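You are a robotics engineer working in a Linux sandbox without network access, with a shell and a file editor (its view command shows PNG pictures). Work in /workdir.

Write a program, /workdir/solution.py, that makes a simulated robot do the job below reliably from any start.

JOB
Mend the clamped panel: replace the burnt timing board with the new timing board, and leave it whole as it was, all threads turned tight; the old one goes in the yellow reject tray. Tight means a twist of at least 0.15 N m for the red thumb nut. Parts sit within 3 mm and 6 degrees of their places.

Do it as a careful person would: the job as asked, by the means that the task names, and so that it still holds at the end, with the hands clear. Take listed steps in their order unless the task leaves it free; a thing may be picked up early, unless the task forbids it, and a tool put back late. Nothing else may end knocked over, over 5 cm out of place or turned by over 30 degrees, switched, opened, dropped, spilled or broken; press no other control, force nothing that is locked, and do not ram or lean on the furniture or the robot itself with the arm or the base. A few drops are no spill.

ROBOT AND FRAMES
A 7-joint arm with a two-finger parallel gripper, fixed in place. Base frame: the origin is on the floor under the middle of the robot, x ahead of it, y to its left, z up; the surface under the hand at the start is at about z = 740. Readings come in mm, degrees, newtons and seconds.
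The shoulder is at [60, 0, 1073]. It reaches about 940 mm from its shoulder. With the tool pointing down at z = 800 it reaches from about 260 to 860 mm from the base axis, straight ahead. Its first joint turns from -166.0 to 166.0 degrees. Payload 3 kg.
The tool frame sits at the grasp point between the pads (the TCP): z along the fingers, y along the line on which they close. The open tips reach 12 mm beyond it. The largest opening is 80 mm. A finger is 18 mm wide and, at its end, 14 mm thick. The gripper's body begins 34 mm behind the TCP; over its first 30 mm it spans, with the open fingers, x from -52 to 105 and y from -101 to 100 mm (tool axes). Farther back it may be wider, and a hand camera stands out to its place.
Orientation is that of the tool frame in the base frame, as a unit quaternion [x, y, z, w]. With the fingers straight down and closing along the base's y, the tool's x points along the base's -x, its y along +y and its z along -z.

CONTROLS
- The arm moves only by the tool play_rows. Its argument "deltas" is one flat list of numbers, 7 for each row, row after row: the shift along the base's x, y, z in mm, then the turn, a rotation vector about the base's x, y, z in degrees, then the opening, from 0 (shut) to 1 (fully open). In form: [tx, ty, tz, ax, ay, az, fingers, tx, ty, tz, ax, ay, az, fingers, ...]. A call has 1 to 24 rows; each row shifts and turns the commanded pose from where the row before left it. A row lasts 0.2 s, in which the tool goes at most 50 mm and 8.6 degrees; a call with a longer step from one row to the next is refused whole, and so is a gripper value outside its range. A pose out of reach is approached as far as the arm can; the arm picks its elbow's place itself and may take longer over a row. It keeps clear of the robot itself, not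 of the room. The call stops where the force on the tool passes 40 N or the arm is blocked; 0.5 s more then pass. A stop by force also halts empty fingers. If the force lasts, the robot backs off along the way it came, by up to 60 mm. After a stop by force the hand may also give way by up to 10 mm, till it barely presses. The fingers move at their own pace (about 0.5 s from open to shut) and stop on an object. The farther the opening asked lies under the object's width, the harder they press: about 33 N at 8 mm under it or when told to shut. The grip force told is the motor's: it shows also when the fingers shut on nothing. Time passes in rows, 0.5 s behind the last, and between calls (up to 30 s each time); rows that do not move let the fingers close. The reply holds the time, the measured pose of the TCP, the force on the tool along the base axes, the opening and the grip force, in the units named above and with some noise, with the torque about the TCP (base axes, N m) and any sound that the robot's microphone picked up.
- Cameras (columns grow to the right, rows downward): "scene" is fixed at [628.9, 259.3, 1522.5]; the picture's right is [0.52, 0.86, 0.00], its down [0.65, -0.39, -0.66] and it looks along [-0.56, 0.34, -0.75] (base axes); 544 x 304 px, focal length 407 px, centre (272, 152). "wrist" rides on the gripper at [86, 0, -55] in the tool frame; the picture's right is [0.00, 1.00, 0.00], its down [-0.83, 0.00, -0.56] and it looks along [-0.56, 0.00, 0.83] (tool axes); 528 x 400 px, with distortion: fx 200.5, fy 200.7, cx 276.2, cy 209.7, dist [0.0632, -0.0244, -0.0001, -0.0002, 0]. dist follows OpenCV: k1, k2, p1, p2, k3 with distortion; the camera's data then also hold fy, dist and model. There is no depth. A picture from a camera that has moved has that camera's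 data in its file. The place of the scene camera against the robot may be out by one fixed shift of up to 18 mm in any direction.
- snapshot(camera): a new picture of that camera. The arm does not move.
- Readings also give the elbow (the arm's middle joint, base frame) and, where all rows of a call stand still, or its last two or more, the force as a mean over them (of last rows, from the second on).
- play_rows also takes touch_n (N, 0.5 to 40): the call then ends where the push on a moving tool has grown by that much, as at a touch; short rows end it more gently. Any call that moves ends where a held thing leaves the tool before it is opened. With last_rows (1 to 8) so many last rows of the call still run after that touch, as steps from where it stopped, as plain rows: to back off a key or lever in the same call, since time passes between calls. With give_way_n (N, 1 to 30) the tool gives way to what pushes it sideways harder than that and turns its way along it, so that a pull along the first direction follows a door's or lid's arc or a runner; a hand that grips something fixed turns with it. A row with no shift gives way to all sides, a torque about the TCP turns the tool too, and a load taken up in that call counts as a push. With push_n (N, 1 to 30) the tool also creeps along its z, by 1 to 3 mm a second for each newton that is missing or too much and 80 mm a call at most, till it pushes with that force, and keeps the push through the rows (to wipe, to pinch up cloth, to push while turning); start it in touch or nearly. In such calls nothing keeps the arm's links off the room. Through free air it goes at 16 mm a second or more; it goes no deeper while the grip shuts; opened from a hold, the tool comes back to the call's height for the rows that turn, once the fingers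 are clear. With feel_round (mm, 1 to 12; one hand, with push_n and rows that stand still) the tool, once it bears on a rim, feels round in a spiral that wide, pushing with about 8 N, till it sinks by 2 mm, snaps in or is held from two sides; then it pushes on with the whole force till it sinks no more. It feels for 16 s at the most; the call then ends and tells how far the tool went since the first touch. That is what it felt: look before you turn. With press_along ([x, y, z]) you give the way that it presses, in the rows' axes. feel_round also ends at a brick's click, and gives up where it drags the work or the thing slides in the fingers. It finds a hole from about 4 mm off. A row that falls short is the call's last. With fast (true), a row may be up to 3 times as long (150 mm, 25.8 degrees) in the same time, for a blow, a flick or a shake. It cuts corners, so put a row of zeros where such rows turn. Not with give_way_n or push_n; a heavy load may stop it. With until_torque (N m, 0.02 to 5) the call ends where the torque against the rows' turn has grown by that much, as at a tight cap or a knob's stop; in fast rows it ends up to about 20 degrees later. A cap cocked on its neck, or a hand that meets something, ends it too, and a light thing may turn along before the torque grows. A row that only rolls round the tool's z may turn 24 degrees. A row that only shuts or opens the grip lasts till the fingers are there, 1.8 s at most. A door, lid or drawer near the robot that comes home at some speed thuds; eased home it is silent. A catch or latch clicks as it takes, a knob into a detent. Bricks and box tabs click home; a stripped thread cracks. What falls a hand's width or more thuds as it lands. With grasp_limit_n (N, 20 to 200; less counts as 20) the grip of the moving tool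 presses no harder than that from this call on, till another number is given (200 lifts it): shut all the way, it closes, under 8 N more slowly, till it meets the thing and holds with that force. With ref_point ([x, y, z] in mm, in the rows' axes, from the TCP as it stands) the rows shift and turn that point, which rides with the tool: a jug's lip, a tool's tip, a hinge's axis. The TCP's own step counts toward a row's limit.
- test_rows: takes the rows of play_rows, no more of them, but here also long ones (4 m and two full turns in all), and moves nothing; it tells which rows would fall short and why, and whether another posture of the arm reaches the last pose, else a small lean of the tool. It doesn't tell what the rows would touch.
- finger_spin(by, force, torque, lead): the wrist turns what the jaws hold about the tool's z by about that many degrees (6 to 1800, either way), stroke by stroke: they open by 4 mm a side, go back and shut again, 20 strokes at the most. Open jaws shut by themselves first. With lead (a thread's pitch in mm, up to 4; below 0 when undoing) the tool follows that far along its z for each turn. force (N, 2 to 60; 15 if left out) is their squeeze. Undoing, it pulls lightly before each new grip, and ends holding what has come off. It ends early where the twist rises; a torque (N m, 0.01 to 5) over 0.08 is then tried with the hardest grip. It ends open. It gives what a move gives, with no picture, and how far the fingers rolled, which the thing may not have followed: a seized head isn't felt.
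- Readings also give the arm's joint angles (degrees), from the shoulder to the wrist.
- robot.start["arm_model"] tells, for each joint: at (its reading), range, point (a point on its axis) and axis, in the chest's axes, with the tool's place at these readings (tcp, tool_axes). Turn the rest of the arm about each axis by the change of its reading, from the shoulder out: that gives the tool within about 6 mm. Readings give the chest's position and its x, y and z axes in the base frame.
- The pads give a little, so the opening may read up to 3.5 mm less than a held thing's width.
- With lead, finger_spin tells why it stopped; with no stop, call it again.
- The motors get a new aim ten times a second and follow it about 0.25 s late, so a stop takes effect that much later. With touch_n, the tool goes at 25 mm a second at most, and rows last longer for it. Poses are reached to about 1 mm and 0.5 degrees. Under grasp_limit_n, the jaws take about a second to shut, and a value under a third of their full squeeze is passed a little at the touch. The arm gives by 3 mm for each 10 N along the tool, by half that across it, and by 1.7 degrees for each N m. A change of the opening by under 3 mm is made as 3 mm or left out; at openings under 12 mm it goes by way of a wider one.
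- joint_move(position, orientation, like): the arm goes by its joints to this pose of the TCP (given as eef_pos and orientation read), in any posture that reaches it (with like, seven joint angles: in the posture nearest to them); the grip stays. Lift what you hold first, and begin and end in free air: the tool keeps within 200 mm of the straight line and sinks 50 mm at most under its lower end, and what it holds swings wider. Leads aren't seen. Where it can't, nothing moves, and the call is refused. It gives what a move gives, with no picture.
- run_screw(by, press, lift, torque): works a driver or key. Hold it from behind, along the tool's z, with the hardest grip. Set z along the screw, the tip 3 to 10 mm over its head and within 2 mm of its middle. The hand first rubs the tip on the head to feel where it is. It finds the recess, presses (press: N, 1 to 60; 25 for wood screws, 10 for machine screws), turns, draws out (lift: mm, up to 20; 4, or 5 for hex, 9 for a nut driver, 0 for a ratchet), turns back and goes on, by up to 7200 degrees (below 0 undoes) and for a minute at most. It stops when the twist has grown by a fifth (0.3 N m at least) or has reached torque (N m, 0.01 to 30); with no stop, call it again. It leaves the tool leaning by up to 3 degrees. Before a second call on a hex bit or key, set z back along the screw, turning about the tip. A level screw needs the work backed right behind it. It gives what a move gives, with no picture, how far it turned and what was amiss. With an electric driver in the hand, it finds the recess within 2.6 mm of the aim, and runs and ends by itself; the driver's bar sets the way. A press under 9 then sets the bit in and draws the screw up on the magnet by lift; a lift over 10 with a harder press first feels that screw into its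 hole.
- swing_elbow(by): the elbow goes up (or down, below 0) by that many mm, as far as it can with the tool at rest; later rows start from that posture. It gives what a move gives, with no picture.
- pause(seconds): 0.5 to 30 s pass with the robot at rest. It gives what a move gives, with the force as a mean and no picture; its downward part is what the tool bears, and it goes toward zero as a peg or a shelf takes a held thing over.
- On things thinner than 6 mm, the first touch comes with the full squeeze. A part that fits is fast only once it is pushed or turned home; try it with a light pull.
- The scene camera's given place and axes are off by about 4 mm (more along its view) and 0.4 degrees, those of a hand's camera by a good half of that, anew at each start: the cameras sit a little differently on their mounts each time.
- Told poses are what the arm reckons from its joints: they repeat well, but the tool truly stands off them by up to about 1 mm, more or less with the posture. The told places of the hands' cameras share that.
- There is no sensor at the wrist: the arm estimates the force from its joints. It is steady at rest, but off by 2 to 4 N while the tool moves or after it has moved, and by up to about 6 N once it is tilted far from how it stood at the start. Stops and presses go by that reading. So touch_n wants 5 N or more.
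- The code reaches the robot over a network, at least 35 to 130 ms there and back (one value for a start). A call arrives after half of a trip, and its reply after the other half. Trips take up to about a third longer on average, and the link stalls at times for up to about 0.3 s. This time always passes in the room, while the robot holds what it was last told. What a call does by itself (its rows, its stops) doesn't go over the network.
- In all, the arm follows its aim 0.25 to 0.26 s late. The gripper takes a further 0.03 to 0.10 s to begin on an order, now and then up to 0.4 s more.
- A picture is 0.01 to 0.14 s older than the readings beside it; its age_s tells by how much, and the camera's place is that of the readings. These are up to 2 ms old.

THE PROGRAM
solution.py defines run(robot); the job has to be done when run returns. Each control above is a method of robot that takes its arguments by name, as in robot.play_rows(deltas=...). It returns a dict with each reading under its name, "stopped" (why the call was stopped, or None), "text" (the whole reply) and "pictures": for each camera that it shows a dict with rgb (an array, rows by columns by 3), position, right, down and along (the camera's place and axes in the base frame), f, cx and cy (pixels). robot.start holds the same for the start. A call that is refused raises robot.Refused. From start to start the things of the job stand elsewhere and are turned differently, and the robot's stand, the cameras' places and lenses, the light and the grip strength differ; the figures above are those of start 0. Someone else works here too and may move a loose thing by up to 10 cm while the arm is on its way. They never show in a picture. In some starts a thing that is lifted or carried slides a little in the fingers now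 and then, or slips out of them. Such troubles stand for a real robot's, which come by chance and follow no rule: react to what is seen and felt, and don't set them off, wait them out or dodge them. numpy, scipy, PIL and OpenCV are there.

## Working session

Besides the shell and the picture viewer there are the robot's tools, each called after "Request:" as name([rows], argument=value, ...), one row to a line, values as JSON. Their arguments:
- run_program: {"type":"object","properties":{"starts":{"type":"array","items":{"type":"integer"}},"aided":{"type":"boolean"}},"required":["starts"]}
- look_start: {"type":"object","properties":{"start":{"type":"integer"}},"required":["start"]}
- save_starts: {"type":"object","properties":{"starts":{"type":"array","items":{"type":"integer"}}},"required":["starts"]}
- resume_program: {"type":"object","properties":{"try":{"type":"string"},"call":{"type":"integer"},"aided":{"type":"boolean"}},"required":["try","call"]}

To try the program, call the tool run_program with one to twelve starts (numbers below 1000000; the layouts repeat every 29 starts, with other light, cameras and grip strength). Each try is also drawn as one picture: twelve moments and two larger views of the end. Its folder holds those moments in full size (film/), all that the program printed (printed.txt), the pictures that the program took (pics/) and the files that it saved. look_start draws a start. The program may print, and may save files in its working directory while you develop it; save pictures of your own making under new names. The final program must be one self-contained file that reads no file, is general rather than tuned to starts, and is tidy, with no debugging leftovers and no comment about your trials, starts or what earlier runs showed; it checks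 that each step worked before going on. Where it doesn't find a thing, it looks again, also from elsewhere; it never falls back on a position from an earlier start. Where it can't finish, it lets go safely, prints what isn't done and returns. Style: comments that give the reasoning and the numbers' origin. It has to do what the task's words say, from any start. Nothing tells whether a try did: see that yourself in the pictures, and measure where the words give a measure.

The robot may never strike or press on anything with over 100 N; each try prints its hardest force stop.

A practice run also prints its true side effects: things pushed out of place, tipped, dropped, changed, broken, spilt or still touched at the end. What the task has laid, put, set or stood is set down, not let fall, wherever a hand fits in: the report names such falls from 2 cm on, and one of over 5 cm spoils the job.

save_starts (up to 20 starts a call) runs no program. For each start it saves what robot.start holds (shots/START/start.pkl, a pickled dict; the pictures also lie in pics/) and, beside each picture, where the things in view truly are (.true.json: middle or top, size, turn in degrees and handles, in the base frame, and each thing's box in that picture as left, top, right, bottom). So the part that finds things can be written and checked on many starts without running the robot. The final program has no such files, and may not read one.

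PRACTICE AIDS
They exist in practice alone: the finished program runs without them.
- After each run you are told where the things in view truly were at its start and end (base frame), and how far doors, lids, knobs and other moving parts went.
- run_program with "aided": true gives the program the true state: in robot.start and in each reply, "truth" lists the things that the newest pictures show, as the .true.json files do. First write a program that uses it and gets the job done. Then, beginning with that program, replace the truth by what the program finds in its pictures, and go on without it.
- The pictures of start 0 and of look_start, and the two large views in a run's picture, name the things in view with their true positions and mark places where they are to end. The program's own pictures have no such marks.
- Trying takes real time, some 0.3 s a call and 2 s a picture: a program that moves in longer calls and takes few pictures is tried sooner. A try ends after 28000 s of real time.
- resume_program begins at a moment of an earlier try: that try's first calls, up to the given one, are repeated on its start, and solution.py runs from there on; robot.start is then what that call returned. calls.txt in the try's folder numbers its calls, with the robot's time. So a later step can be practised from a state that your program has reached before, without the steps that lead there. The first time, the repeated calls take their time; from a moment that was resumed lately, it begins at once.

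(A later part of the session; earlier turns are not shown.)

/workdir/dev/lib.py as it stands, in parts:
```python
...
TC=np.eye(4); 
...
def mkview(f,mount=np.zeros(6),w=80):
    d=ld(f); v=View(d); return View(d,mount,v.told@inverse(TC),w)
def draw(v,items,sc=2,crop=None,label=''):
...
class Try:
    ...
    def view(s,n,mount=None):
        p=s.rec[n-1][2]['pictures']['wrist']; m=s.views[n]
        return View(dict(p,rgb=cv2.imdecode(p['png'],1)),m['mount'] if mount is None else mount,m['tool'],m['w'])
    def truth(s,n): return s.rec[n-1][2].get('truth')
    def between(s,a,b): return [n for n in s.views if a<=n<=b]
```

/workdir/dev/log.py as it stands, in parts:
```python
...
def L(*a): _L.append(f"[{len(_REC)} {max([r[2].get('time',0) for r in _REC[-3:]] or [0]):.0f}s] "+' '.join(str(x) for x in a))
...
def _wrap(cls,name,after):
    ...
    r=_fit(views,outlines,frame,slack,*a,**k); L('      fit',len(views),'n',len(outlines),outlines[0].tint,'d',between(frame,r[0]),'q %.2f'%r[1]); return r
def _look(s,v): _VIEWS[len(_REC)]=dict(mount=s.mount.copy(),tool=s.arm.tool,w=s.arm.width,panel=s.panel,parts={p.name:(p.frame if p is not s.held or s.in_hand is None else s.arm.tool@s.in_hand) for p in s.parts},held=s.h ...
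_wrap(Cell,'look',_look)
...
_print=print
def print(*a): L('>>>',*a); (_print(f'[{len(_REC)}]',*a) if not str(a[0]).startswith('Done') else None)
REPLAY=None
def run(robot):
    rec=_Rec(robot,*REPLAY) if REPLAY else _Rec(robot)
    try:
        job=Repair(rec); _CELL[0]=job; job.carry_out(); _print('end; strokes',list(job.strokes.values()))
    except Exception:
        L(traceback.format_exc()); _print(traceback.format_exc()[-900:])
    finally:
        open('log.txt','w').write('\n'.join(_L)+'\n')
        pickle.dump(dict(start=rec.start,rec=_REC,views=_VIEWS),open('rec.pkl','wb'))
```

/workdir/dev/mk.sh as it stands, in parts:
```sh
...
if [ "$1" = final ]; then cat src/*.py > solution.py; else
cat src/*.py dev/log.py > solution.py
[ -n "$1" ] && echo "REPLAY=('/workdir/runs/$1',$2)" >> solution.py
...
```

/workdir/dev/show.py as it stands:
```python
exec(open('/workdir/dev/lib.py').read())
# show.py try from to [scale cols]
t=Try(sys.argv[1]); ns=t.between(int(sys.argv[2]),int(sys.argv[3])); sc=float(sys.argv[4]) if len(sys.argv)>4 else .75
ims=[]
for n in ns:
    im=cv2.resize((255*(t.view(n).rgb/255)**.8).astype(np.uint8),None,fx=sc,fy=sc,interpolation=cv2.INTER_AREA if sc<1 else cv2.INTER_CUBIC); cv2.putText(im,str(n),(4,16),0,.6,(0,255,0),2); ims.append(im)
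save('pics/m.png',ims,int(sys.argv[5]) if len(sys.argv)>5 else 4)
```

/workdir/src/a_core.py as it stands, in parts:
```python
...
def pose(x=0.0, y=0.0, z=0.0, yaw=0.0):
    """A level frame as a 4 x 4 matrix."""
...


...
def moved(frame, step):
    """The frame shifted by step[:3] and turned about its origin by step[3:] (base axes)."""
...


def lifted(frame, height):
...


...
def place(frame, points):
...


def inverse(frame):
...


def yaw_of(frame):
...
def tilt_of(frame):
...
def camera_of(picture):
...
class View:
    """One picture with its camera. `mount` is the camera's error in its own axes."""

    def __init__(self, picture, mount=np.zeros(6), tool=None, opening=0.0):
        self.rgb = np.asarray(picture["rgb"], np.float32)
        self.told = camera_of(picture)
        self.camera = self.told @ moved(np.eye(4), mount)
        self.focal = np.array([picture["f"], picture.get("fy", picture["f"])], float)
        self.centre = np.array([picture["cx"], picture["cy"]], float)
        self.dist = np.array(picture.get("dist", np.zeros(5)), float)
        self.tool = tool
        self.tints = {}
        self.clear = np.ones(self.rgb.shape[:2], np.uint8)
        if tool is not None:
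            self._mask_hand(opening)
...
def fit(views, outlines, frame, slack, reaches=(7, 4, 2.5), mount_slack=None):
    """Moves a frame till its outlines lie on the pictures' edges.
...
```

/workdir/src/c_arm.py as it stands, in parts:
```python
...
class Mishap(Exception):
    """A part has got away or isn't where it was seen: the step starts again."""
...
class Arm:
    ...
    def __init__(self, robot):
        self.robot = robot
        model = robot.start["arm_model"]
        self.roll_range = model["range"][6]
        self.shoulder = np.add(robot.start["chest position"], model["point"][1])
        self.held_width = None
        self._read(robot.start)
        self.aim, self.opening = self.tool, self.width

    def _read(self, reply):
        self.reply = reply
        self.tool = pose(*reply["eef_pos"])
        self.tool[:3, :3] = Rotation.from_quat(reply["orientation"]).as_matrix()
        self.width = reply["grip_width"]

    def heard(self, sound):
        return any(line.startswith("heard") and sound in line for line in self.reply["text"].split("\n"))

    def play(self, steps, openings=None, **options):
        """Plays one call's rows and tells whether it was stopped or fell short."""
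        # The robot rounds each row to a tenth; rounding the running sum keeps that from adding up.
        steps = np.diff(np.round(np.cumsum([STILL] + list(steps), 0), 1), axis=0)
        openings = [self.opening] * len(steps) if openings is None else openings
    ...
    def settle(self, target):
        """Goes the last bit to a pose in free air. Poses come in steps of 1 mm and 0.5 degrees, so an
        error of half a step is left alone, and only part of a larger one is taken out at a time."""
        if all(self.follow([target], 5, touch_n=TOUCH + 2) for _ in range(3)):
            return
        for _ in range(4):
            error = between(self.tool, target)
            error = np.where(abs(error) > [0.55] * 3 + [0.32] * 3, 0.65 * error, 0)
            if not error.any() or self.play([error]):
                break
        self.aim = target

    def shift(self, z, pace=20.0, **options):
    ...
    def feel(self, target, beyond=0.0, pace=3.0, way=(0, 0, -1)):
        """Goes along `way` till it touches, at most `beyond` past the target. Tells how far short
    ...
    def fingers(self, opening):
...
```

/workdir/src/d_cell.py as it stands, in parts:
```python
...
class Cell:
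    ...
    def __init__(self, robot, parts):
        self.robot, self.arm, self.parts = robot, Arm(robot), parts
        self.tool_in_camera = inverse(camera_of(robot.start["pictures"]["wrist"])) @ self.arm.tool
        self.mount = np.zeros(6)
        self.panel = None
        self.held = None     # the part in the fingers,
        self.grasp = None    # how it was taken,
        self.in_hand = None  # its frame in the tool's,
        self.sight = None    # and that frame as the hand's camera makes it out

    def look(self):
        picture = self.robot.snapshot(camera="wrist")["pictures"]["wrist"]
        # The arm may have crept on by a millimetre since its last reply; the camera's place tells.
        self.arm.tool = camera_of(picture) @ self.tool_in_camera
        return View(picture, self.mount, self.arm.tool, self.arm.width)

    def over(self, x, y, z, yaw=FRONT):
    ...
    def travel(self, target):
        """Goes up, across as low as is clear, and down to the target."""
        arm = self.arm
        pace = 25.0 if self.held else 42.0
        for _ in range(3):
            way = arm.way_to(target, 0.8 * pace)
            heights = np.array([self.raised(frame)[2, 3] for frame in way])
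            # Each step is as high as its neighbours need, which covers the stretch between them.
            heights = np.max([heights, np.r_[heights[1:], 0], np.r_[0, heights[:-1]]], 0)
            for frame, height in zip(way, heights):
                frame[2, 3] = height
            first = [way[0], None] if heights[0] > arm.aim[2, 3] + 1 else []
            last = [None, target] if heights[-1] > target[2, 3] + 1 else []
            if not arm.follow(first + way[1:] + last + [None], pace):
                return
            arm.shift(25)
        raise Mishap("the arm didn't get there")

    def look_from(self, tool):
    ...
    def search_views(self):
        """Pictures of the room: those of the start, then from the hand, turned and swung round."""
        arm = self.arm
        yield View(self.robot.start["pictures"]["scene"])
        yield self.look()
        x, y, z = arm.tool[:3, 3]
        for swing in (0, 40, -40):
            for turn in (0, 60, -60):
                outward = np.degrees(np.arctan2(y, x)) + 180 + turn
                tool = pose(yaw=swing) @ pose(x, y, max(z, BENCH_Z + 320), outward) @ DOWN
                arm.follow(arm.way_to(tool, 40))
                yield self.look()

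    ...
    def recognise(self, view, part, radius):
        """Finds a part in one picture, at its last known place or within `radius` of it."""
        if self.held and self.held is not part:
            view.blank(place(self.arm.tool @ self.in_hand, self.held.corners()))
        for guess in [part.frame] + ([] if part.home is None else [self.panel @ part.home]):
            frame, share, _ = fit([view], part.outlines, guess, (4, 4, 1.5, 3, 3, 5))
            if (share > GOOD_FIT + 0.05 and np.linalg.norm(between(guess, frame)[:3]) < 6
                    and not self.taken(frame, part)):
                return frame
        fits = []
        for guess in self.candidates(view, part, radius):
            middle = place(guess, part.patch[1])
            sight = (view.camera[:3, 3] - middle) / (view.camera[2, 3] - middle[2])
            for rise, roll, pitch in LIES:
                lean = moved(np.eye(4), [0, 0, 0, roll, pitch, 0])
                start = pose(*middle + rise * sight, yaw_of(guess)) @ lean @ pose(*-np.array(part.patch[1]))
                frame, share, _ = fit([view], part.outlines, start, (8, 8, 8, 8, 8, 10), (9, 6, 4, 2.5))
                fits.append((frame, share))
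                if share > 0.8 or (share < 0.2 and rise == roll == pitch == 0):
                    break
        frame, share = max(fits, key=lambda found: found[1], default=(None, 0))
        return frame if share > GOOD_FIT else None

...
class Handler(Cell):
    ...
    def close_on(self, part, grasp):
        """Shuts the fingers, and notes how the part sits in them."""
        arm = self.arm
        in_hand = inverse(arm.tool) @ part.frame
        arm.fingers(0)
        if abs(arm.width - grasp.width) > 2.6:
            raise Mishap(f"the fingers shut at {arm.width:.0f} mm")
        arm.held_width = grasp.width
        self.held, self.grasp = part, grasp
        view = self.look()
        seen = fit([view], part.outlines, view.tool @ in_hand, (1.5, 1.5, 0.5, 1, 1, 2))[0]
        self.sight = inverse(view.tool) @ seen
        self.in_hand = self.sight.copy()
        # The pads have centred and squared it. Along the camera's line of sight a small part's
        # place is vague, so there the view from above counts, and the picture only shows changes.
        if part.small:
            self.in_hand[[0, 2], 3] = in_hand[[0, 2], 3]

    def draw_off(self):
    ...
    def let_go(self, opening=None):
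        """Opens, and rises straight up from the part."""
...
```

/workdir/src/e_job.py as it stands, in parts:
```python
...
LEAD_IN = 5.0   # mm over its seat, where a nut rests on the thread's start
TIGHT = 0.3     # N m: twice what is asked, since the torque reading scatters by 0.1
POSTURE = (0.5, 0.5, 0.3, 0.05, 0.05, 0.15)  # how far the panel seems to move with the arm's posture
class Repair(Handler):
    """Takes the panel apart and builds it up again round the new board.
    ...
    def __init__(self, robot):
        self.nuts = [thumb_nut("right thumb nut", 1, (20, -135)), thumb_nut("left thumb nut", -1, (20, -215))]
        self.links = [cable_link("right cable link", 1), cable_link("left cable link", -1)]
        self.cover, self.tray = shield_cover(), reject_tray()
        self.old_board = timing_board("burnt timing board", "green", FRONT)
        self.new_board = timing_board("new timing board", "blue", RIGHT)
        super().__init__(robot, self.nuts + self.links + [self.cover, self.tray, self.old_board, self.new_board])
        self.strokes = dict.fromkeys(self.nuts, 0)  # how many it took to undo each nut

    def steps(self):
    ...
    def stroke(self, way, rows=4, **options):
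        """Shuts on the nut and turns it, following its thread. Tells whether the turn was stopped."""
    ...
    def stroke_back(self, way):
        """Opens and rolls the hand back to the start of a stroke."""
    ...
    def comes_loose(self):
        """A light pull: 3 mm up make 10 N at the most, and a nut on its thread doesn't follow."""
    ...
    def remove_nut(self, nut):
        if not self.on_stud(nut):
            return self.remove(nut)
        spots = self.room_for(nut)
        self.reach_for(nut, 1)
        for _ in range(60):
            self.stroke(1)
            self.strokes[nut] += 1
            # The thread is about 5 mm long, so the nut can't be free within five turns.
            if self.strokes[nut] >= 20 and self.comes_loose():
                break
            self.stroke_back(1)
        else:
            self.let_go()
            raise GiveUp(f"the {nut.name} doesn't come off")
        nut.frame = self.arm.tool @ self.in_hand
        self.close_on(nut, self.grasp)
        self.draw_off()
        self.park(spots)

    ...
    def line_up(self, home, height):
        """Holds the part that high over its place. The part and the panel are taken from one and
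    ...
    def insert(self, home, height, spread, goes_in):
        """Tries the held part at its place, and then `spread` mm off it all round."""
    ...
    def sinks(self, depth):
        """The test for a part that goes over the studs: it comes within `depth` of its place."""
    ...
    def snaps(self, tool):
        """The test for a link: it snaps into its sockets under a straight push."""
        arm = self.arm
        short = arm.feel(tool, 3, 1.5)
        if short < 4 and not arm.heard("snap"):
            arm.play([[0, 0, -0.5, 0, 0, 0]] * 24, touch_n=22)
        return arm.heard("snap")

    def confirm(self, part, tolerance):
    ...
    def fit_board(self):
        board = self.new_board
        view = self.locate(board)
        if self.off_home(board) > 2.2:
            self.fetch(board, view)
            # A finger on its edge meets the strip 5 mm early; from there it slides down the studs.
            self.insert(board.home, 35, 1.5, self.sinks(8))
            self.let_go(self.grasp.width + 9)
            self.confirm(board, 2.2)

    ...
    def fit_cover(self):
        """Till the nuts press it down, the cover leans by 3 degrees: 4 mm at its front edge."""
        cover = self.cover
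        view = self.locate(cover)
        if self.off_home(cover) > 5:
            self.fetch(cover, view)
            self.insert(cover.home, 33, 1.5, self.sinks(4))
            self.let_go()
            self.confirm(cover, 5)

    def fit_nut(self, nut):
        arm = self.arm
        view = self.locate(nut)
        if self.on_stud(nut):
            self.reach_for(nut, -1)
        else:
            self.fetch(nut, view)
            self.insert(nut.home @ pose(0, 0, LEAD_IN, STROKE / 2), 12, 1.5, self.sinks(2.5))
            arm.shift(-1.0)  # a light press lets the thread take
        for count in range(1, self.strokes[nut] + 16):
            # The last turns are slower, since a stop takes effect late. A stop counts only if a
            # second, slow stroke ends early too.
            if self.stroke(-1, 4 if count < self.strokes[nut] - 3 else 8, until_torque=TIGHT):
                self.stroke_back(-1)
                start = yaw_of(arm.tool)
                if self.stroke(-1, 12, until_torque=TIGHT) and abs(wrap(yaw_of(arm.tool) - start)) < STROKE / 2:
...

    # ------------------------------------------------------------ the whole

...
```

```bash
cd /workdir; dev/lg 016_start6 | head -6; dev/lg 016_start10 "Done: put the shield" | head -32| cut -c1-150
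```

```text
[1 3s] . {} p [-19.9, 509.2, 1111.1] F [1.9, -2.0, 0.0] Tz 0.0 w 79.9 [] OUT OF REACH
[3 4s] . {} p [-20.2, 508.9, 1111.1] F [2.0, -2.3, -0.4] Tz 0.03 w 79.9 [] OUT OF REACH
[4 5s] . {} p [-20.4, 508.9, 1113.9] F [2.9, -0.2, -0.8] Tz 0.0 w 79.9 [] OUT OF REACH
[5 6s] . {} p [-20.3, 508.9, 1113.8] F [2.9, -0.3, -0.9] Tz -0.01 w 79.9 [] OUT OF REACH
[6 6s] . {} p [-20.4, 508.9, 1113.8] F [2.8, -0.1, -0.6] Tz 0.01 w 79.9 [] OUT OF REACH
[7 7s] . {} p [-20.3, 508.9, 1113.8] F [2.9, -0.2, -1.0] Tz 0.0 w 79.9 [] OUT OF REACH
[312 491s] >>> Done: put the shield cover on
[314 494s] located left thumb nut [20.87 -215.78 0.1 -90.48 0.6 ] | est-true [-0.99 -0.12 0.78] true yaw -68.0 tilt 0
[318 500s] feel short -0.2 p [150.1 497.3 755.6] F [-2.8, 0.0, -0.6]
[320 501s] holds left thumb nut g 0 w 23.4 in [0.3 0.7 15.3] sight [-0.2 0.7 14.9 0.5 0.6] TRUE in hand [0.4 -0. 7.5] yaw 22 tilt 0
[323 509s] hold check left thumb nut doubt 0.7 sight [-0.2 0.7 14.9 0.5 0.6] TRUE in hand [0.2 0.8 8.6] yaw 22 tilt 0
[323 509s] lined up; tool home [82.03 713.21 811.05 44.89 0.22]
[330 516s] feel short 5.4 p [82.6 714.1 816.4] F [-0.8, -0.1, 1.3]
[333 518s] hold check left thumb nut doubt 0.5 sight [-0.2 0.7 14.9 0.5 0.6] TRUE in hand [0.5 1.3 8.9] yaw 22 tilt 0
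[333 518s] lined up; tool home [82.08 713.47 811.11 44.81 0.22]
[337 523s] feel short 5.5 p [83.7 713.8 816.6] F [-0.2, -0.7, 1.5]
[340 526s] hold check left thumb nut doubt 0.5 sight [-0.2 0.7 14.9 0.5 0.6] TRUE in hand [0.7 0.5 8.8] yaw 22 tilt 0
[340 526s] lined up; tool home [81.95 713.2 811.18 44.85 0.22]
[345 531s] feel short 5.2 p [80.2 713.3 816.4] F [-0.1, -0.3, -0.4]
[348 533s] hold check left thumb nut doubt 0.5 sight [-0.2 0.7 14.9 0.5 0.6] TRUE in hand [0.8 1.6 8.5] yaw 22 tilt 0
[348 533s] lined up; tool home [81.89 713.25 811.16 44.87 0.22]
[352 538s] feel short 5.3 p [83.4 714.8 816.5] F [-0.9, -0.5, 0.5]
[355 541s] hold check left thumb nut doubt 0.7 sight [-0.2 0.7 14.9 0.5 0.6] TRUE in hand [0.4 1.1 8.8] yaw 22 tilt 0
[355 541s] lined up; tool home [82.18 713.2 810.98 44.9 0.22]
[360 546s] feel short -0.5 p [82.2 712.4 810.5] F [-0.9, 0.4, -0.5]
[410 646s] . {'until_torque': 0.3} p [81.0, 712.4, 805.0] F [-0.5, 2.6, -0.7] Tz -0.26 w 23.4  5: the torque grew by the amount asked; the commanded p
[412 651s] . {'until_torque': 0.3} p [81.8, 712.8, 804.7] F [-0.1, -0.3, 1.0] Tz -0.49 w 23.6  10: the torque grew by the amount asked; the commanded 
[414 654s] . {'until_torque': 0.3} p [82.3, 712.6, 805.1] F [1.0, -2.9, 1.2] Tz -0.48 w 23.6  4: the torque grew by the amount asked; the commanded p 
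[416 658s] . {'until_torque': 0.3} p [82.3, 712.8, 805.0] F [-1.5, 1.2, 0.1] Tz -0.34 w 23.6  5: the torque grew by the amount asked; the commanded p 
[420 662s] located left thumb nut [-47.89 0.85 46.13 151.99 13.04] | est-true [-2.44 1.65 -3.39] true yaw 9.0 tilt 0
[420 662s] >>> While trying to tighten the left thumb nut: the left thumb nut doesn't sit in its place.
[423 666s] located left thumb nut [-47.64 1.67 45.22 151.19 14.56] | est-true [-2.09 2.82 -4.36] true yaw 9.0 tilt 0
[429 674s] feel short 2.5 p [79.7 717.8 803.5] F [-0.2, 1.6, 5.1]
[431 674s] holds left thumb nut g 0 w 23.4 in [-0.2 0.8 18. ] sight [-1.3 0.8 17.5 149.7 0.5] TRUE in hand [4.5 0.3 8.4] yaw 69 tilt 0
[432 676s] . {'touch_n': 14} p [79.4, 718.1, 804.1] F [-0.2, 1.9, -0.1] Tz -0.1 w 23.4  4: the force on the tool changed by as much as was aske [] 
[433 677s] . {'touch_n': 14} p [79.4, 718.1, 804.1] F [-0.2, 0.4, 1.1] Tz -0.04 w 23.4  3: the force on the tool changed by as much as was aske [] 
[434 678s] . {'touch_n': 14} p [79.4, 718.1, 804.1] F [-0.4, 0.9, -0.1] Tz 0.01 w 23.4  3: the force on the tool changed by as much as was aske [] 
[435 680s] . {'touch_n': 14} p [79.4, 718.1, 804.1] F [-0.2, 1.3, -0.5] Tz -0.02 w 23.4  3: the force on the tool changed by as much as was aske [] 
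```

```bash
cd /workdir; dev/lg 016_start4 "Done: plug in the left" | grep -v "hold check" | head -36| cut -c1-140; grep -h "hold check right cable" runs/016_start4/log.txt | cut -c1-170 | sed 's/  */ /g'
```

```text
[278 429s] >>> Done: plug in the left cable link
[280 432s] located right cable link [62.3 -159.64 -0.31 0.43 0.13] | est-true [-0.75 -0.12 0.81] true yaw 0.0 tilt 0
[286 438s] feel short 0.0 p [91.7 452.1 755.7] F [-0.9, -1.2, 1.0]
[288 439s] holds right cable link g 0 w 30.0 in [0.4 -0.4 15.5] sight [0.3 -0.4 14.8 -0.8 3.8] TRUE in hand [1.7 -0.6 9.8] yaw -0 tilt 2
[291 445s] lined up; tool home [58.12 572.62 790.88 -0.54 3.77]
[297 451s] feel short -0.1 p [58.4 572.9 790.8] F [-2.1, 0.2, 2.1]
[298 456s] . {'touch_n': 22} p [58.4, 573.1, 790.5] F [-0.4, -1.4, 6.2] Tz -0.02 w 30.4  22: the force on the tool changed by as much as was
[301 459s] lined up; tool home [58.18 572.27 790.8 -0.56 3.78]
[306 465s] feel short 0.0 p [58.8 573. 790.8] F [-1.8, -1.1, 1.7]
[307 470s] . {'touch_n': 22} p [59.0, 573.0, 790.5] F [-1.5, -1.7, 4.9] Tz 0.1 w 30.4  22: the force on the tool changed by as much as was a
[310 473s] lined up; tool home [57.99 572.57 790.92 -0.54 3.77]
[314 478s] feel short 1.2 p [58. 573.1 792.1] F [1.1, 0.6, -0.8]
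[315 482s] . {'touch_n': 22} p [58.3, 573.0, 790.9] F [0.6, 1.5, 1.8] Tz 0.1 w 30.4  21: the force on the tool changed by as much as was ask
[318 486s] lined up; tool home [58.16 572.54 790.96 -0.5 3.78]
[321 489s] feel short -0.1 p [58.5 573.3 790.9] F [-1.3, -0.7, 0.7]
[322 494s] . {'touch_n': 22} p [58.5, 573.4, 790.5] F [-1.1, -3.1, 4.6] Tz 0.12 w 30.4  20: the force on the tool changed by as much as was 
[325 497s] lined up; tool home [58.02 572.31 790.87 -0.53 3.77]
[331 503s] feel short 1.2 p [58.7 572.4 792.1] F [-0.5, 1.9, 0.4]
[332 508s] . {'touch_n': 22} p [58.3, 572.8, 790.7] F [1.7, 0.9, 2.3] Tz 0.09 w 30.4  22: the force on the tool changed by as much as was as
[335 511s] lined up; tool home [57.9 572.63 790.78 -0.53 3.78]
[338 516s] feel short 0.0 p [58.6 573.2 790.8] F [-0.4, -1.2, 2.4]
[339 520s] . {'touch_n': 22} p [58.6, 573.3, 790.5] F [-0.3, -2.8, 4.0] Tz 0.05 w 30.4  20: the force on the tool changed by as much as was 
[342 523s] lined up; tool home [58.11 572.54 790.99 -0.52 3.78]
[346 528s] feel short -0.3 p [58.7 572.9 790.7] F [-1.9, -0.8, 1.3]
[347 533s] . {'touch_n': 22} p [58.7, 573.0, 790.3] F [-2.3, -0.6, 4.0] Tz 0.25 w 30.4  22: the force on the tool changed by as much as was 
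[348 534s] >>> While trying to plug in the right cable link: the right cable link doesn't go in.
[350 538s] spots right cable link [[66.0, -156.0], [64.0, -192.0], [230.0, -142.0]]
[352 544s] feel short -1.0 p [95.2 454.9 755.1] F [-0.9, 0.0, 1.5]
[356 548s] located right cable link [66.59 -157.27 -0.55 -0.53 0.56] | est-true [-0.45 -0.79 0.56] true yaw -1.0 tilt 0
[360 553s] feel short 0.4 p [96.1 455.6 756.2] F [-1.0, -0.9, 1.4]
[362 554s] holds right cable link g 0 w 30.0 in [0.4 -0.2 15.9] sight [0.6 -0.2 15.3 0.8 3.9] TRUE in hand [1.4 -0.8 9.8] yaw 0 tilt 1
[365 559s] lined up; tool home [58.07 572.18 791.16 1.01 3.81]
[367 562s] feel short 1.2 p [58.4 572.8 792.4] F [0.2, -1.0, -0.4]
[368 567s] . {'touch_n': 22} p [59.0, 572.7, 790.0] F [0.8, -2.8, 1.3] Tz 0.04 w 30.4  23: the force on the tool changed by as much as was a
[372 572s] located right cable link [29.98 -39.89 35.21 0.65 0.26] | est-true [-0.46 -0.41 0.14] true yaw 1.0 tilt 0
[372 572s] >>> Done: plug in the right cable link
[291 445s] hold check right cable link doubt 0.7 sight [ 0.3 -0.4 14.8 -0.8 3.8] TRUE in hand [ 1.2 -0.7 9.5] yaw -0 tilt 4
[301 459s] hold check right cable link doubt 0.6 sight [ 0.3 -0.4 14.8 -0.8 3.8] TRUE in hand [ 0.7 -1.5 9.9] yaw -0 tilt 4
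[310 473s] hold check right cable link doubt 0.5 sight [ 0.3 -0.4 14.8 -0.8 3.8] TRUE in hand [ 0.9 -0.2 9.4] yaw -0 tilt 4
[318 486s] hold check right cable link doubt 0.6 sight [ 0.3 -0.4 14.8 -0.8 3.8] TRUE in hand [ 0.7 -0.6 9.8] yaw -0 tilt 4
[325 497s] hold check right cable link doubt 0.6 sight [ 0.3 -0.4 14.8 -0.8 3.8] TRUE in hand [ 1.3 -1. 9.4] yaw -0 tilt 4
[335 511s] hold check right cable link doubt 0.8 sight [ 0.3 -0.4 14.8 -0.8 3.8] TRUE in hand [ 1.7 -0.9 10. ] yaw -0 tilt 4
[342 523s] hold check right cable link doubt 0.7 sight [ 0.3 -0.4 14.8 -0.8 3.8] TRUE in hand [ 0.9 -1.2 9.9] yaw -0 tilt 4
[365 559s] hold check right cable link doubt 0.5 sight [ 0.6 -0.2 15.3 0.8 3.9] TRUE in hand [ 1.2 -1.1 10.5] yaw -0 tilt 4
```

```bash
cd /workdir; python - <<'E'
exec(open('/workdir/dev/lib.py').read())
for nm_ in ('016_start6','016_start13'):
    t=Try(nm_); print(t.start['eef_pos'],t.start['orientation'],t.start['joint angles'])
    nm,k,r=t.rec[0]; print(np.array(k['deltas']).reshape(-1,7).sum(0),len(k['deltas'])/7,r['joint angles'],[l for l in r['text'].split('\n') if 'reach' in l])
t=Try('016_start10'); aim=None
for n in range(321,346):
    nm,k,r=t.rec[n]
    if nm=='play_rows':
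        d=np.array(k['deltas']).reshape(-1,7); print(n+1,len(d),d.sum(0)[:6],r['eef_pos'],Rotation.from_quat(r['orientation']).as_matrix()[:2,2]*57.3,k.get('touch_n'),bool(r['stopped']))
    else: print(n+1,'snap',t.views[n+1]['tool'][:3,3])
E
dev/lg 016_start5 "Done: plug in the left" | head -8 | cut -c1-170; python dev/show.py 016_start10 419 424 1.2 2
```

```text
[-138.5, 364.0, 1110.7] [0.001, 1.0, 0.001, -0.001] [55.2, -44.4, 52.0, 136.2, 34.5, 77.4, 89.2]
[200.2  245.6    0.     0.    -0.2   90.1   11.98] 12.0 [-8.0, -80.3, 63.4, 114.4, 69.2, 109.4, -1.5] ["out of reach, approached as far as the arm can: row 8 (row 8: the arm would meet the robot's body; short by 24.0 mm and 7.0 degrees)"]
[-252.2, 336.0, 1051.9] [0.0, 1.0, 0.0, 0.0] [57.3, -41.0, 67.2, 134.3, 40.2, 69.8, 101.9]
[312.9 312.3   0.    0.    0.   91.7  12. ] 12.0 [-4.9, -76.8, 73.0, 114.0, 70.8, 99.7, -1.3] ["out of reach, approached as far as the arm can: row 8 (row 8: the arm would meet the robot's body; short by 12.0 mm and 3.0 degrees)"]
322 22 [-68.  215.8  29.    0.2   0.3 135. ] [82.2, 712.6, 822.6] [-0.3   0.12] None False
323 snap [ 82.33 713.41 822.63]
324 1 [0.  0.2 0.1 0.  0.  0. ] [82.3, 712.6, 822.7] [-0.3   0.12] 9.0 False
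325 1 [0.  0.4 0.  0.  0.  0. ] [81.4, 713.5, 822.8] [-0.3   0.12] None False
326 1 [0.4 0.  0.  0.  0.  0. ] [82.9, 713.4, 822.7] [-0.3   0.12] None False
327 1 [-0.6  0.   0.   0.   0.   0. ] [81.3, 713.1, 822.6] [-0.3   0.12] None False
328 1 [0.5 0.  0.  0.  0.  0. ] [82.2, 714.1, 822.6] [-0.3   0.12] None False
329 6 [  0.   0. -17.   0.   0.   0.] [82.7, 714.2, 816.4] [-0.3   0.12] 7.0 True
330 4 [  0.    0.  -10.4   0.    0.    0. ] [82.6, 714.1, 816.4] [-0.3   0.12] 7.0 True
331 2 [0.  0.  6.6 0.  0.  0. ] [82.2, 713.2, 822.5] [-0.3   0.12] None False
332 2 [-0.7 -1.1  0.8 -0.2 -0.1 -0.1] [81.2, 712.7, 823.7] [-0.23 -0.34] None False
333 snap [ 81.79 713.64 823.87]
334 1 [ 1.7  0.5 -0.7  0.   0.  -0.1] [83.1, 712.5, 822.8] [-0.17 -0.19] 9.0 False
335 1 [0.  0.6 0.  0.  0.  0. ] [83.6, 713.3, 822.8] [-0.17 -0.19] None False
336 6 [  0.   0. -17.   0.   0.   0.] [83.7, 713.8, 816.6] [-0.17 -0.19] 7.0 True
337 4 [  0.    0.  -10.5   0.    0.    0. ] [83.7, 713.8, 816.6] [-0.17 -0.19] 7.0 True
338 2 [0.  0.  6.5 0.  0.  0. ] [83.3, 713.5, 822.6] [-0.17 -0.19] None False
339 6 [-1.8 -0.8 -0.2  0.1  0.  -0.1] [81.2, 712.9, 822.6] [-0.17 -0.19] None False
340 snap [ 81.2  713.91 822.78]
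341 1 [-1.5  0.2  0.3  0.   0.  -0.1] [79.7, 712.8, 822.6] [-0.17 -0.19] 9.0 False
342 1 [0.5 0.  0.4 0.  0.  0.2] [79.9, 713.0, 823.7] [-0.17 -0.19] None False
343 1 [0.  0.  0.  0.  0.  0.2] [80.0, 713.0, 823.6] [-0.17 -0.19] None False
344 6 [  0.   0. -17.   0.   0.   0.] [80.3, 713.1, 816.4] [-0.17 -0.19] 7.0 True
345 4 [  0.    0.  -10.2   0.    0.    0. ] [80.2, 713.3, 816.4] [-0.17 -0.19] 7.0 True
346 2 [0.  0.  6.8 0.  0.  0. ] [80.3, 713.2, 822.4] [-0.17 -0.19] None False
[272 431s] >>> Done: plug in the left cable link
[274 434s] located right cable link [212.12 -153.46 0.02 -0.29 0.37] | est-true [0.22 0.04 1.03] true yaw -45.0 tilt 0
[279 440s] feel short 0.1 p [461.7 189.1 755.7] F [-0.2, -0.9, -3.4]
[281 441s] holds right cable link g 0 w 30.1 in [-0.5 0.3 15.6] sight [-0.9 0.3 15. 0.3 3.4] TRUE in hand [-1.4 0.4 11.1] yaw 0 tilt 1
[284 448s] hold check right cable link doubt 0.6 sight [-0.9 0.3 15. 0.3 3.4] TRUE in hand [-1.9 0.3 10.6] yaw -0 tilt 4
[284 448s] lined up; tool home [412.36 398.6 791.19 -44.62 3.34]
[288 453s] feel short 0.0 p [412.7 398.5 791.2] F [-1.5, -0.9, 3.1]
[289 457s] . {'touch_n': 22} p [412.5, 398.4, 791.1] F [-0.8, -2.5, 4.9] Tz -0.04 w 30.1  17: the force on the tool changed by as much as was ask [] 
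```

View /workdir/pics/m.png

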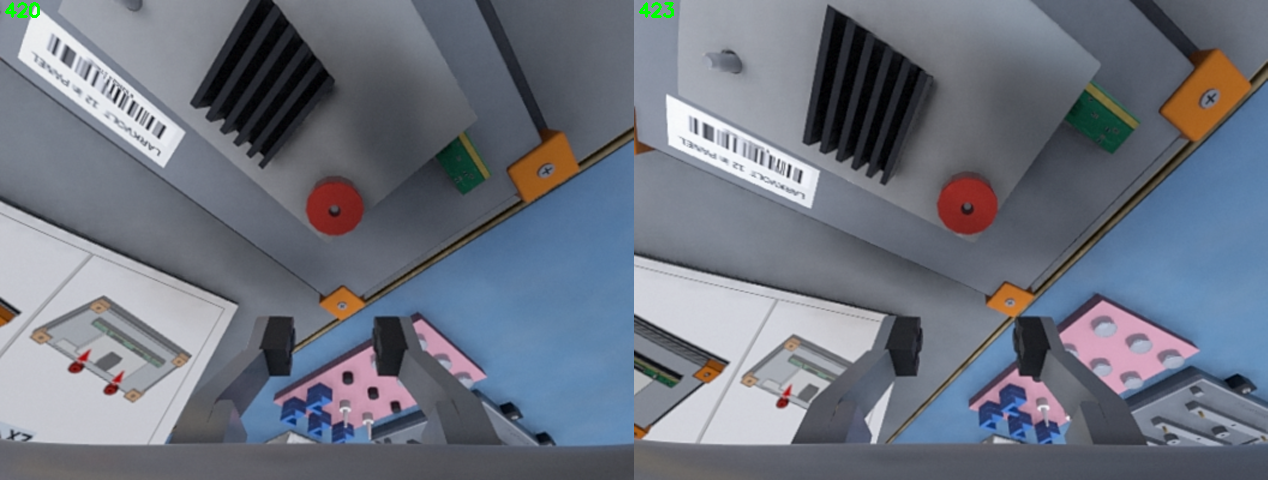

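```bash
cd /workdir; python - <<'E'
exec(open('/workdir/dev/lib.py').read())
for name in ('016_start10','016_start5'):
    t=Try(name); print(name, t.start['eef_pos'], t.start['orientation'],t.start['pictures']['wrist']['position'],t.start['pictures']['wrist']['right'])
    rows=[]
    for n in list(t.views)[1:]:
        nm,k,r=t.rec[n-2]
        if nm!='play_rows': continue
        T=pose(*r['eef_pos']); T[:3,:3]=Rotation.from_quat(r['orientation']).as_matrix()
        C=camera_of(t.rec[n-1][2]['pictures']['wrist'])
        rel=inverse(T)@C
        rows.append(np.r_[n,T[:3,3],yaw_of(T),between(T,t.views[n]['tool']),rel[:3,3],r['joint angles'][2]])
    rows=np.array(rows); print(rows[::4].round(1))
E
```

```text
016_start10 [188.2, 459.0, 1010.1] [0.0, 1.0, 0.0, 0.0] [ 102.8  459.6 1064.6] [-0.  1. -0.]
[[  4.  127.3 650.8 919.6 -89.9   0.7   0.1   0.1   0.    0.1   0.1  85.3  -0.3 -54.5   7.2]
 [ 12.  148.4 699.7 846.3   0.3   0.4   0.6   0.3  -0.1   0.1  -0.   85.9  -0.1 -54.6  24.7]
 [ 84.  177.1 713.  813.6  44.7  -0.5   0.8   0.2  -0.1   0.    0.1  85.7  -0.5 -54.5  31. ]
 [164.  129.2 742.9 848.1 -89.7   1.    0.3  -0.2   0.    0.1  -0.   85.1  -0.5 -54.2  21. ]
 [179.  117.8 673.9 828.8  -0.    0.3   1.   -0.1  -0.1   0.1   0.1  85.8  -0.6 -54.3  35.7]
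 [198.   57.8 673.  828.3  -0.2   0.5   1.1   0.   -0.1   0.2   0.   86.   -0.6 -54.3  37.5]
 [214.  129.3 744.1 854.8 -90.2   1.1   0.2  -0.1  -0.    0.2  -0.1  85.2  -0.5 -54.5  21.1]
 [230.  327.3 733.2 828.3  -0.3   0.7   1.   -0.1  -0.2   0.2  -0.1  86.3  -0.4 -54.1  32.1]
 [241.  129.7 702.8 816.   -0.5   0.5   0.8   0.   -0.2   0.2  -0.1  86.   -0.3 -54.3  34.6]
 [257.  238.8 553.8 755.5  -1.    0.3   1.2  -0.2  -0.2   0.2   0.1  85.8  -0.9 -54.   30.7]
 [272.  198.7 554.6 790.2  -0.2   0.2   1.1   0.   -0.2   0.1   0.1  85.7  -0.8 -54.4  34.2]
 [293.   55.1 593.3 815.1 -89.6   0.9   0.3  -0.1  -0.    0.1  -0.   85.1  -0.4 -54.4  22.4]
 [312.  129.4 742.7 848.  -90.    0.7   0.4  -0.    0.    0.1  -0.   85.   -0.2 -54.5  20.8]
 [323.   82.2 712.6 822.6  45.    0.1   0.8   0.   -0.1   0.    0.   86.1   0.  -54.4  43.2]
 [355.   81.5 712.9 822.6  44.5   0.4   0.6   0.2  -0.    0.1   0.   86.2   0.4 -54.5  42.5]
 [431.   79.4 718.1 804.1 -59.9   0.6   0.4   0.1   0.    0.2   0.1  85.5  -0.4 -54.4  19.5]
 [447.   78.5 719.8 825.2 -91.    1.    0.2  -0.1   0.    0.1  -0.   85.2  -0.5 -54.3  14.8]
 [457.   78.2 720.  824.8 -60.2   0.9   0.5  -0.   -0.    0.2  -0.   85.5  -0.7 -54.3  19.3]]
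016_start5 [116.6, 543.5, 1086.2] [-0.001, 1.0, 0.002, 0.0] [  31.6  543.2 1140.5] [-0.  1.  0.]
[[   4.   374.6  405.7  920.2 -135.     0.    -0.4    0.2    0.1    0.1    0.    85.2   -0.4  -54.5  -18.5]
 [  12.   421.3  424.1  851.3  -45.     0.7   -0.5    0.3   -0.     0.2    0.1   85.9   -0.3  -54.4    2.5]
 [  82.   452.3  414.8  813.5    0.     1.    -0.5    0.3   -0.1    0.2    0.    86.2    0.5  -54.3    9.1]
 [ 158.   440.9  468.4  848.7 -135.1   -0.1   -0.2    0.     0.1    0.1    0.    85.2   -0.2  -54.3  -19.8]
 [ 176.   383.   427.6  828.4  -44.8    0.6   -0.4    0.5   -0.     0.3    0.1   85.9   -0.3  -54.5  -16. ]
 [ 191.   340.9  470.1  828.6  -45.     0.6   -0.7    0.6    0.     0.2   -0.    86.1    0.   -54.7  -13.3]
 [ 206.   442.1  470.3  854.  -135.2    0.    -0.1    0.2    0.1    0.     0.1   85.1   -0.2  -54.4  -30.2]
 [ 218.   619.   313.6  871.1 -134.5   -0.    -0.4    0.3    0.1    0.1    0.2   85.3   -0.6  -54.6  -30.8]
 [ 231.   329.4  248.7  840.4  -41.1    0.9   -0.3    0.3   -0.1    0.2    0.1   86.    -0.6  -54.5  -10. ]
 [ 249.   442.   469.9  853.9 -134.8    0.1   -0.6    0.1    0.2    0.     0.1   85.5   -0.7  -54.2  -27.7]
 [ 257.   498.2  116.1  790.3  -47.1    0.4   -0.7    0.6   -0.1    0.3    0.1   85.9   -0.2  -54.6  -17.7]
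 [ 274.   431.1  217.6  793.8  -45.2    0.8   -0.4    0.4   -0.     0.3    0.    86.    -0.5  -54.5  -18.8]
 [ 292.   412.5  398.6  797.4  -44.9    0.8   -0.4    0.5    0.     0.2    0.1   86.    -0.5  -54.6  -19.4]
 [ 307.   447.4  193.9  754.6  -45.3    0.9   -0.8    0.6   -0.     0.3    0.1   86.4   -0.3  -54.6  -14.5]
 [ 321.   249.8  385.5  791.5 -135.     0.1   -0.2    0.2    0.2    0.1    0.    85.1   -0.3  -54.4  -34.8]
 [ 341.   309.4  309.9  793.3 -135.3    0.3   -0.4    0.5    0.1    0.     0.1   85.2   -0.7  -54.7  -36.6]
 [ 409.   415.5  510.3  843.9 -134.6   -0.1   -0.6    0.3    0.2    0.1    0.1   85.5   -0.6  -54.5  -37.2]
 [ 421.   452.6  414.2  823.5    0.2    0.9   -0.3    0.3   -0.1    0.2    0.2   86.1    0.   -54.3  -13.3]]
```

```bash
cd /workdir; python - <<'E'
exec(open('/workdir/dev/lib.py').read())
for name in sorted(glob.glob('runs/01[56]_*')):
    t=Try(name[5:]); A=[];Y=[];P=[];RR=[]
    for n in list(t.views)[1:]:
        nm,k,r=t.rec[n-2]
        if nm!='play_rows' or r['stopped']: continue
        T=pose(*r['eef_pos']); T[:3,:3]=Rotation.from_quat(r['orientation']).as_matrix()
        C=camera_of(t.rec[n-1][2]['pictures']['wrist'])
        A.append(np.c_[T[:3,:3],np.eye(3)[:,:2]]); Y.append(C[:3,3]-T[:3,3]); P.append(T[:3,3]); RR.append(Rotation.from_matrix(TC[:3,:3].T@T[:3,:3].T@C[:3,:3]).as_rotvec(degrees=True))
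    if len(Y)<20: continue
    A=np.vstack(A);Y=np.concatenate(Y); x=np.linalg.lstsq(A,Y,rcond=None)[0]; res=(Y-A@x).reshape(-1,3)
    print(name[5:],'c',x[:3],'b',x[3:],'res',res.std(0),abs(res).max(0),'rot',np.mean(RR,0),np.std(RR,0))
print(t.rec[n-1][2]['pictures']['wrist']['right'].tolist(),t.rec[n-1][2]['pictures']['wrist']['position'].tolist(),list(t.rec[n-1][2]))
E
```

```text
015_start0 c [ 85.64   0.01 -54.3 ] b [ 0.44 -0.2 ] res [0.22 0.28 0.22] [0.66 1.   0.84] rot [-0.12  0.03 -0.01] [0.05 0.05 0.06]
015_start1 c [ 85.61  -0.06 -54.26] b [ 0.47 -0.17] res [0.2  0.25 0.28] [0.8  0.89 0.77] rot [-0.1   0.   -0.01] [0.05 0.04 0.06]
015_start2 c [ 85.68   0.09 -54.22] b [ 0.47 -0.52] res [0.2  0.25 0.23] [0.69 0.81 0.57] rot [-0.18 -0.01 -0.03] [0.08 0.07 0.03]
015_start3 c [ 85.66  -0.02 -54.33] b [-0.22 -0.5 ] res [0.2  0.18 0.18] [0.62 0.56 0.55] rot [-0.1   0.06 -0.06] [0.05 0.05 0.07]
016_start10 c [ 85.62  -0.02 -54.4 ] b [0.37 0.42] res [0.19 0.17 0.16] [0.59 0.41 0.38] rot [-0.11  0.09 -0.06] [0.06 0.05 0.05]
016_start14 c [ 85.61  -0.05 -54.27] b [ 0.34 -0.66] res [0.19 0.16 0.17] [0.59 0.38 0.52] rot [-0.14 -0.02  0.06] [0.06 0.05 0.04]
016_start18 c [ 85.66   0.   -54.36] b [-0.52  0.03] res [0.18 0.19 0.18] [0.59 0.46 0.48] rot [-0.06 -0.02 -0.  ] [0.05 0.07 0.07]
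016_start4 c [ 85.65  -0.04 -54.36] b [-0.42 -0.31] res [0.16 0.17 0.17] [0.47 0.48 0.44] rot [-0.13  0.02  0.02] [0.05 0.05 0.04]
016_start5 c [ 85.63   0.   -54.41] b [ 0.53 -0.11] res [0.15 0.16 0.18] [0.44 0.37 0.46] rot [-0.1   0.08 -0.02] [0.07 0.05 0.05]
016_start9 c [ 85.59  -0.02 -54.37] b [0.58 0.09] res [0.2  0.15 0.17] [0.63 0.53 0.62] rot [-0.13  0.02  0.08] [0.09 0.05 0.05]
[-0.6984, 0.7157, 0.0009] [147.8, 682.7, 897.6] ['stopped', 'text', 'taken', 'truth', 'pictures']
```

```bash
cd /workdir; python - <<'E'
import re
def sub(f,a,b,n=1):
    s=open(f).read(); assert s.count(a)>=1,(f,a); open(f,'w').write(s.replace(a,b) if n==0 else s.replace(a,b,n))
A,B,C,D,E=['src/'+x for x in('a_core.py','b_parts.py','c_arm.py','d_cell.py','e_job.py')]
sub(A,'''    """One picture with its camera. `mount` is the camera's error in its own axes."""

    def __init__(self, picture, mount=np.zeros(6), tool=None, opening=0.0):
        self.rgb = np.asarray(picture["rgb"], np.float32)
        self.told = camera_of(picture)
''','''    """One picture with its camera's told frame. `mount` is that frame's error in its own axes."""

    def __init__(self, picture, told, mount=np.zeros(6), tool=None, opening=0.0):
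        self.rgb = np.asarray(picture["rgb"], np.float32)
        self.told = told
''')
sub(D,'''self.tool_in_camera = inverse(camera_of(robot.start["pictures"]["wrist"])) @ self.arm.tool''','''self.camera_in_tool = inverse(self.arm.tool) @ camera_of(robot.start["pictures"]["wrist"])''')
sub(D,'''        picture = self.robot.snapshot(camera="wrist")["pictures"]["wrist"]
        # The arm may have crept on by a millimetre since its last reply; the camera's place tells.
        self.arm.tool = camera_of(picture) @ self.tool_in_camera
        return View(picture, self.mount, self.arm.tool, self.arm.width)
''','''        """A picture from the hand. Its place is taken from the tool's pose, since the place told
        with it stands half a millimetre off that, and it is the tool that has to get to things."""
        picture, tool = self.robot.snapshot(camera="wrist")["pictures"]["wrist"], self.arm.tool
        return View(picture, tool @ self.camera_in_tool, self.mount, tool, self.arm.width)
''')
sub(D,'''        yield View(self.robot.start["pictures"]["scene"])
''','''        scene = self.robot.start["pictures"]["scene"]
        yield View(scene, camera_of(scene))
''')
sub(C,'''        """Goes the last bit to a pose in free air. Poses come in steps of 1 mm and 0.5 degrees, so an
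        error of half a step is left alone, and only part of a larger one is taken out at a time."""''','''        """Goes the last bit to a pose in free air. The tool moves in steps of 1 mm and 0.5 degrees along
        its own axes, so half a step is left alone, and only part of more is taken out at a time."""''')
sub(C,'''        for _ in range(4):
            error = between(self.tool, target)
            error = np.where(abs(error) > [0.55] * 3 + [0.32] * 3, 0.65 * error, 0)
            if not error.any() or self.play([error]):
                break
''','''        axes = target[:3, :3]
        for _ in range(4):
            error = between(self.tool, target).reshape(2, 3) @ axes
            error = np.where(abs(error) > [[0.6], [0.35]], 0.65 * error, 0)
            if not error.any() or self.play([(error @ axes.T).ravel()]):
                break
''')
sub(C,'''        self.held_width = None
        self._read(robot.start)''','''        self.held_width = None  # set while a part is held, so that a slip is noticed
        self.sounds = ""
        self._read(robot.start)''')
sub(C,'''        self.width = reply["grip_width"]

    def heard(self, sound):
        return any(line.startswith("heard") and sound in line for line in self.reply["text"].split("\\n"))
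''','''        self.width = reply["grip_width"]
        self.sounds += "".join(line for line in reply["text"].split("\\n") if line.startswith("heard"))

    def raise_elbow(self):
        """Left to itself, the elbow swings down sideways till the arm meets the robot's body."""
        self._read(self.robot.swing_elbow(by=400))
        self.aim = self.tool
''')
sub(D,'''            arm.shift(25)
        raise Mishap''','''            arm.shift(25)
            arm.raise_elbow()
        raise Mishap''')
sub(D,'''        arm = self.arm
        for view in self.search_views():''','''        arm = self.arm
        arm.raise_elbow()
        for view in self.search_views():''')
sub(D,'''        view = self.look()
        seen = fit([view], part.outlines, view.tool @ in_hand, (1.5, 1.5, 0.5, 1, 1, 2))[0]
        self.sight = inverse(view.tool) @ seen
        self.in_hand = self.sight.copy()
        # The pads have centred and squared it. Along the camera's line of sight a small part's
        # place is vague, so there the view from above counts, and the picture only shows changes.
        if part.small:
            self.in_hand[[0, 2], 3] = in_hand[[0, 2], 3]
''','''        self.in_hand = inverse(grasp.tool)  # the pads have squared it
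        self.in_hand[[0, 2], 3] = offset[[0, 2]]
        view = self.look()
        seen = fit([view], part.outlines, view.tool @ self.in_hand, (1.5, 1.5, 0.5, 1, 1, 2))[0]
        self.sight = inverse(view.tool) @ seen
        # Seen from the hand, a small part's lean and its place along the line of sight are vague.
        # There the view from above counts, and later pictures only show whether it has slid.
        if part.small:
            self.in_hand[1, 3] = self.sight[1, 3]
        else:
            self.in_hand = self.sight
''')
sub(D,'''        in_hand = inverse(arm.tool) @ part.frame
        arm.fingers(0)''','''        offset = place(inverse(arm.tool), part.frame[:3, 3])
        arm.fingers(0)''')
sub(D,'''        frame, share = max(fits, key=lambda found: found[1], default=(None, 0))
''','''        # A lean can soak up a poor edge, so it has to earn its place: a hundredth for each degree.
        frame, share = max(fits, key=lambda found: found[1] - 0.01 * tilt_of(found[0]), default=(None, 0))
''')
sub(E,'''        short = arm.feel(tool, 3, 1.5)
        if short < 4 and not arm.heard("snap"):
            arm.play([[0, 0, -0.5, 0, 0, 0]] * 24, touch_n=22)
        return arm.heard("snap")
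''','''        arm.sounds = ""
        if arm.feel(tool, 3, 1.5) < 4 and "snap" not in arm.sounds:
            arm.play([[0, 0, -0.5, 0, 0, 0]] * 24, touch_n=22)
        return "snap" in arm.sounds
''')
sub(E,'''        self.strokes = dict.fromkeys(self.nuts, 0)  # how many it took to undo each nut
''','')
sub(E,'''TIGHT = 0.3 ''','''THREAD = 24     # strokes from there to the seat
TIGHT = 0.3 ''')
sub(E,'''        for _ in range(60):
            self.stroke(1)
            self.strokes[nut] += 1
            # The thread is about 5 mm long, so the nut can't be free within five turns.
            if self.strokes[nut] >= 20 and self.comes_loose():
                break''','''        for count in range(2 * THREAD):
            self.stroke(1)
            if count % 4 == 0 and self.comes_loose():
                break''')
s=open(E).read(); a=s.index("        for count in range(1, self.strokes[nut] + 16):"); b=s.index("    # ------------------------------------------------------------ the whole")
s=s[:a]+'''        for count in range(2 * THREAD):
            # The last turn is slower, since a stop takes effect late. A stop counts only if the
            # next, still slower stroke meets it too.
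            if self.stroke(-1, 4 if count < THREAD - 3 else 8, until_torque=TIGHT):
                self.stroke_back(-1)
                if self.stroke(-1, 12, until_torque=TIGHT):
                    break
            self.stroke_back(-1)
        else:
            raise Mishap(f"the {nut.name} doesn't get tight")
        self.let_go()
        nut.frame = self.panel @ nut.home
        if count < THREAD - 5:
            self.remove_nut(nut)
            raise Mishap(f"the {nut.name} jammed short of its seat")

'''+s[b:]
s=s.replace("self.insert(board.home, 35, 1.5,","self.insert(board.home, 35, 1.3,").replace("self.insert(cover.home, 33, 1.5,","self.insert(cover.home, 33, 1.3,").replace("12, 1.5, self.sinks(2.5))","12, 1.3, self.sinks(2.5))")
open(E,'w').write(s)
sub('dev/lib.py',"v=View(d); return View(d,mount,v.told@inverse(TC),w)","c=camera_of(d); return View(d,c,mount,c@inverse(TC),w)")
sub('dev/lib.py',"return View(dict(p,rgb=cv2.imdecode(p['png'],1)),m['mount']","return View(dict(p,rgb=cv2.imdecode(p['png'],1)),m.get('told',camera_of(p)),m['mount']")
sub('dev/log.py',"dict(mount=s.mount.copy(),","dict(mount=s.mount.copy(),told=v.told,")
sub('dev/log.py',"_print('end; strokes',list(job.strokes.values()))","_print('end')")
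sub('dev/log.py',"REPLAY=None\n",'''_wrap(Arm,'raise_elbow',lambda s,r: L('elbow',s.reply['joint angles'],s.reply['elbow'],s.reply['stopped']))
_wrap(Arm,'settle',lambda s,r,t: L('   settled',(between(s.tool,t).reshape(2,3)@t[:3,:3]).ravel().round(1),'j3',s.reply['joint angles'][2]))
_ins=Repair.insert
def _scan(s,home,height,spread,goes_in):
    arm=s.arm; nm=s.held.name; out=[]
    tool=s.line_up(home,height); ax=tool[:3,:3]
    h={'nut':8,'link':7,'cover':31,'board':32}[nm.split()[-1]]
    for u in (0,1):
        for d in (-2.4,-1.6,-.8,0,.8,1.6,2.4):
            T=moved(tool,np.r_[ax[:,u]*d,0,0,0]); arm.settle(lifted(T,h)); e=(arm.tool[:3,3]-tool[:3,3])@ax
            short=arm.feel(lifted(T,max(0,h-12)),0 if h>12 else 2,2)+max(0,h-12)
            out.append('(%.1f %.1f):%.0f'%(e[0],e[1],short)); arm.shift(tool[2,3]+h-arm.aim[2,3],4)
        out.append('|')
    L('SCAN',nm,' '.join(out)); arm.shift(4)
    return _ins(s,home,height,spread,goes_in)
SCAN=False
Repair.insert=lambda *a: (_scan if SCAN else _ins)(*a)
REPLAY=None
''')
E
dev/mk.sh; echo "SCAN=True" >> solution.py
```

```text
(no output)
```

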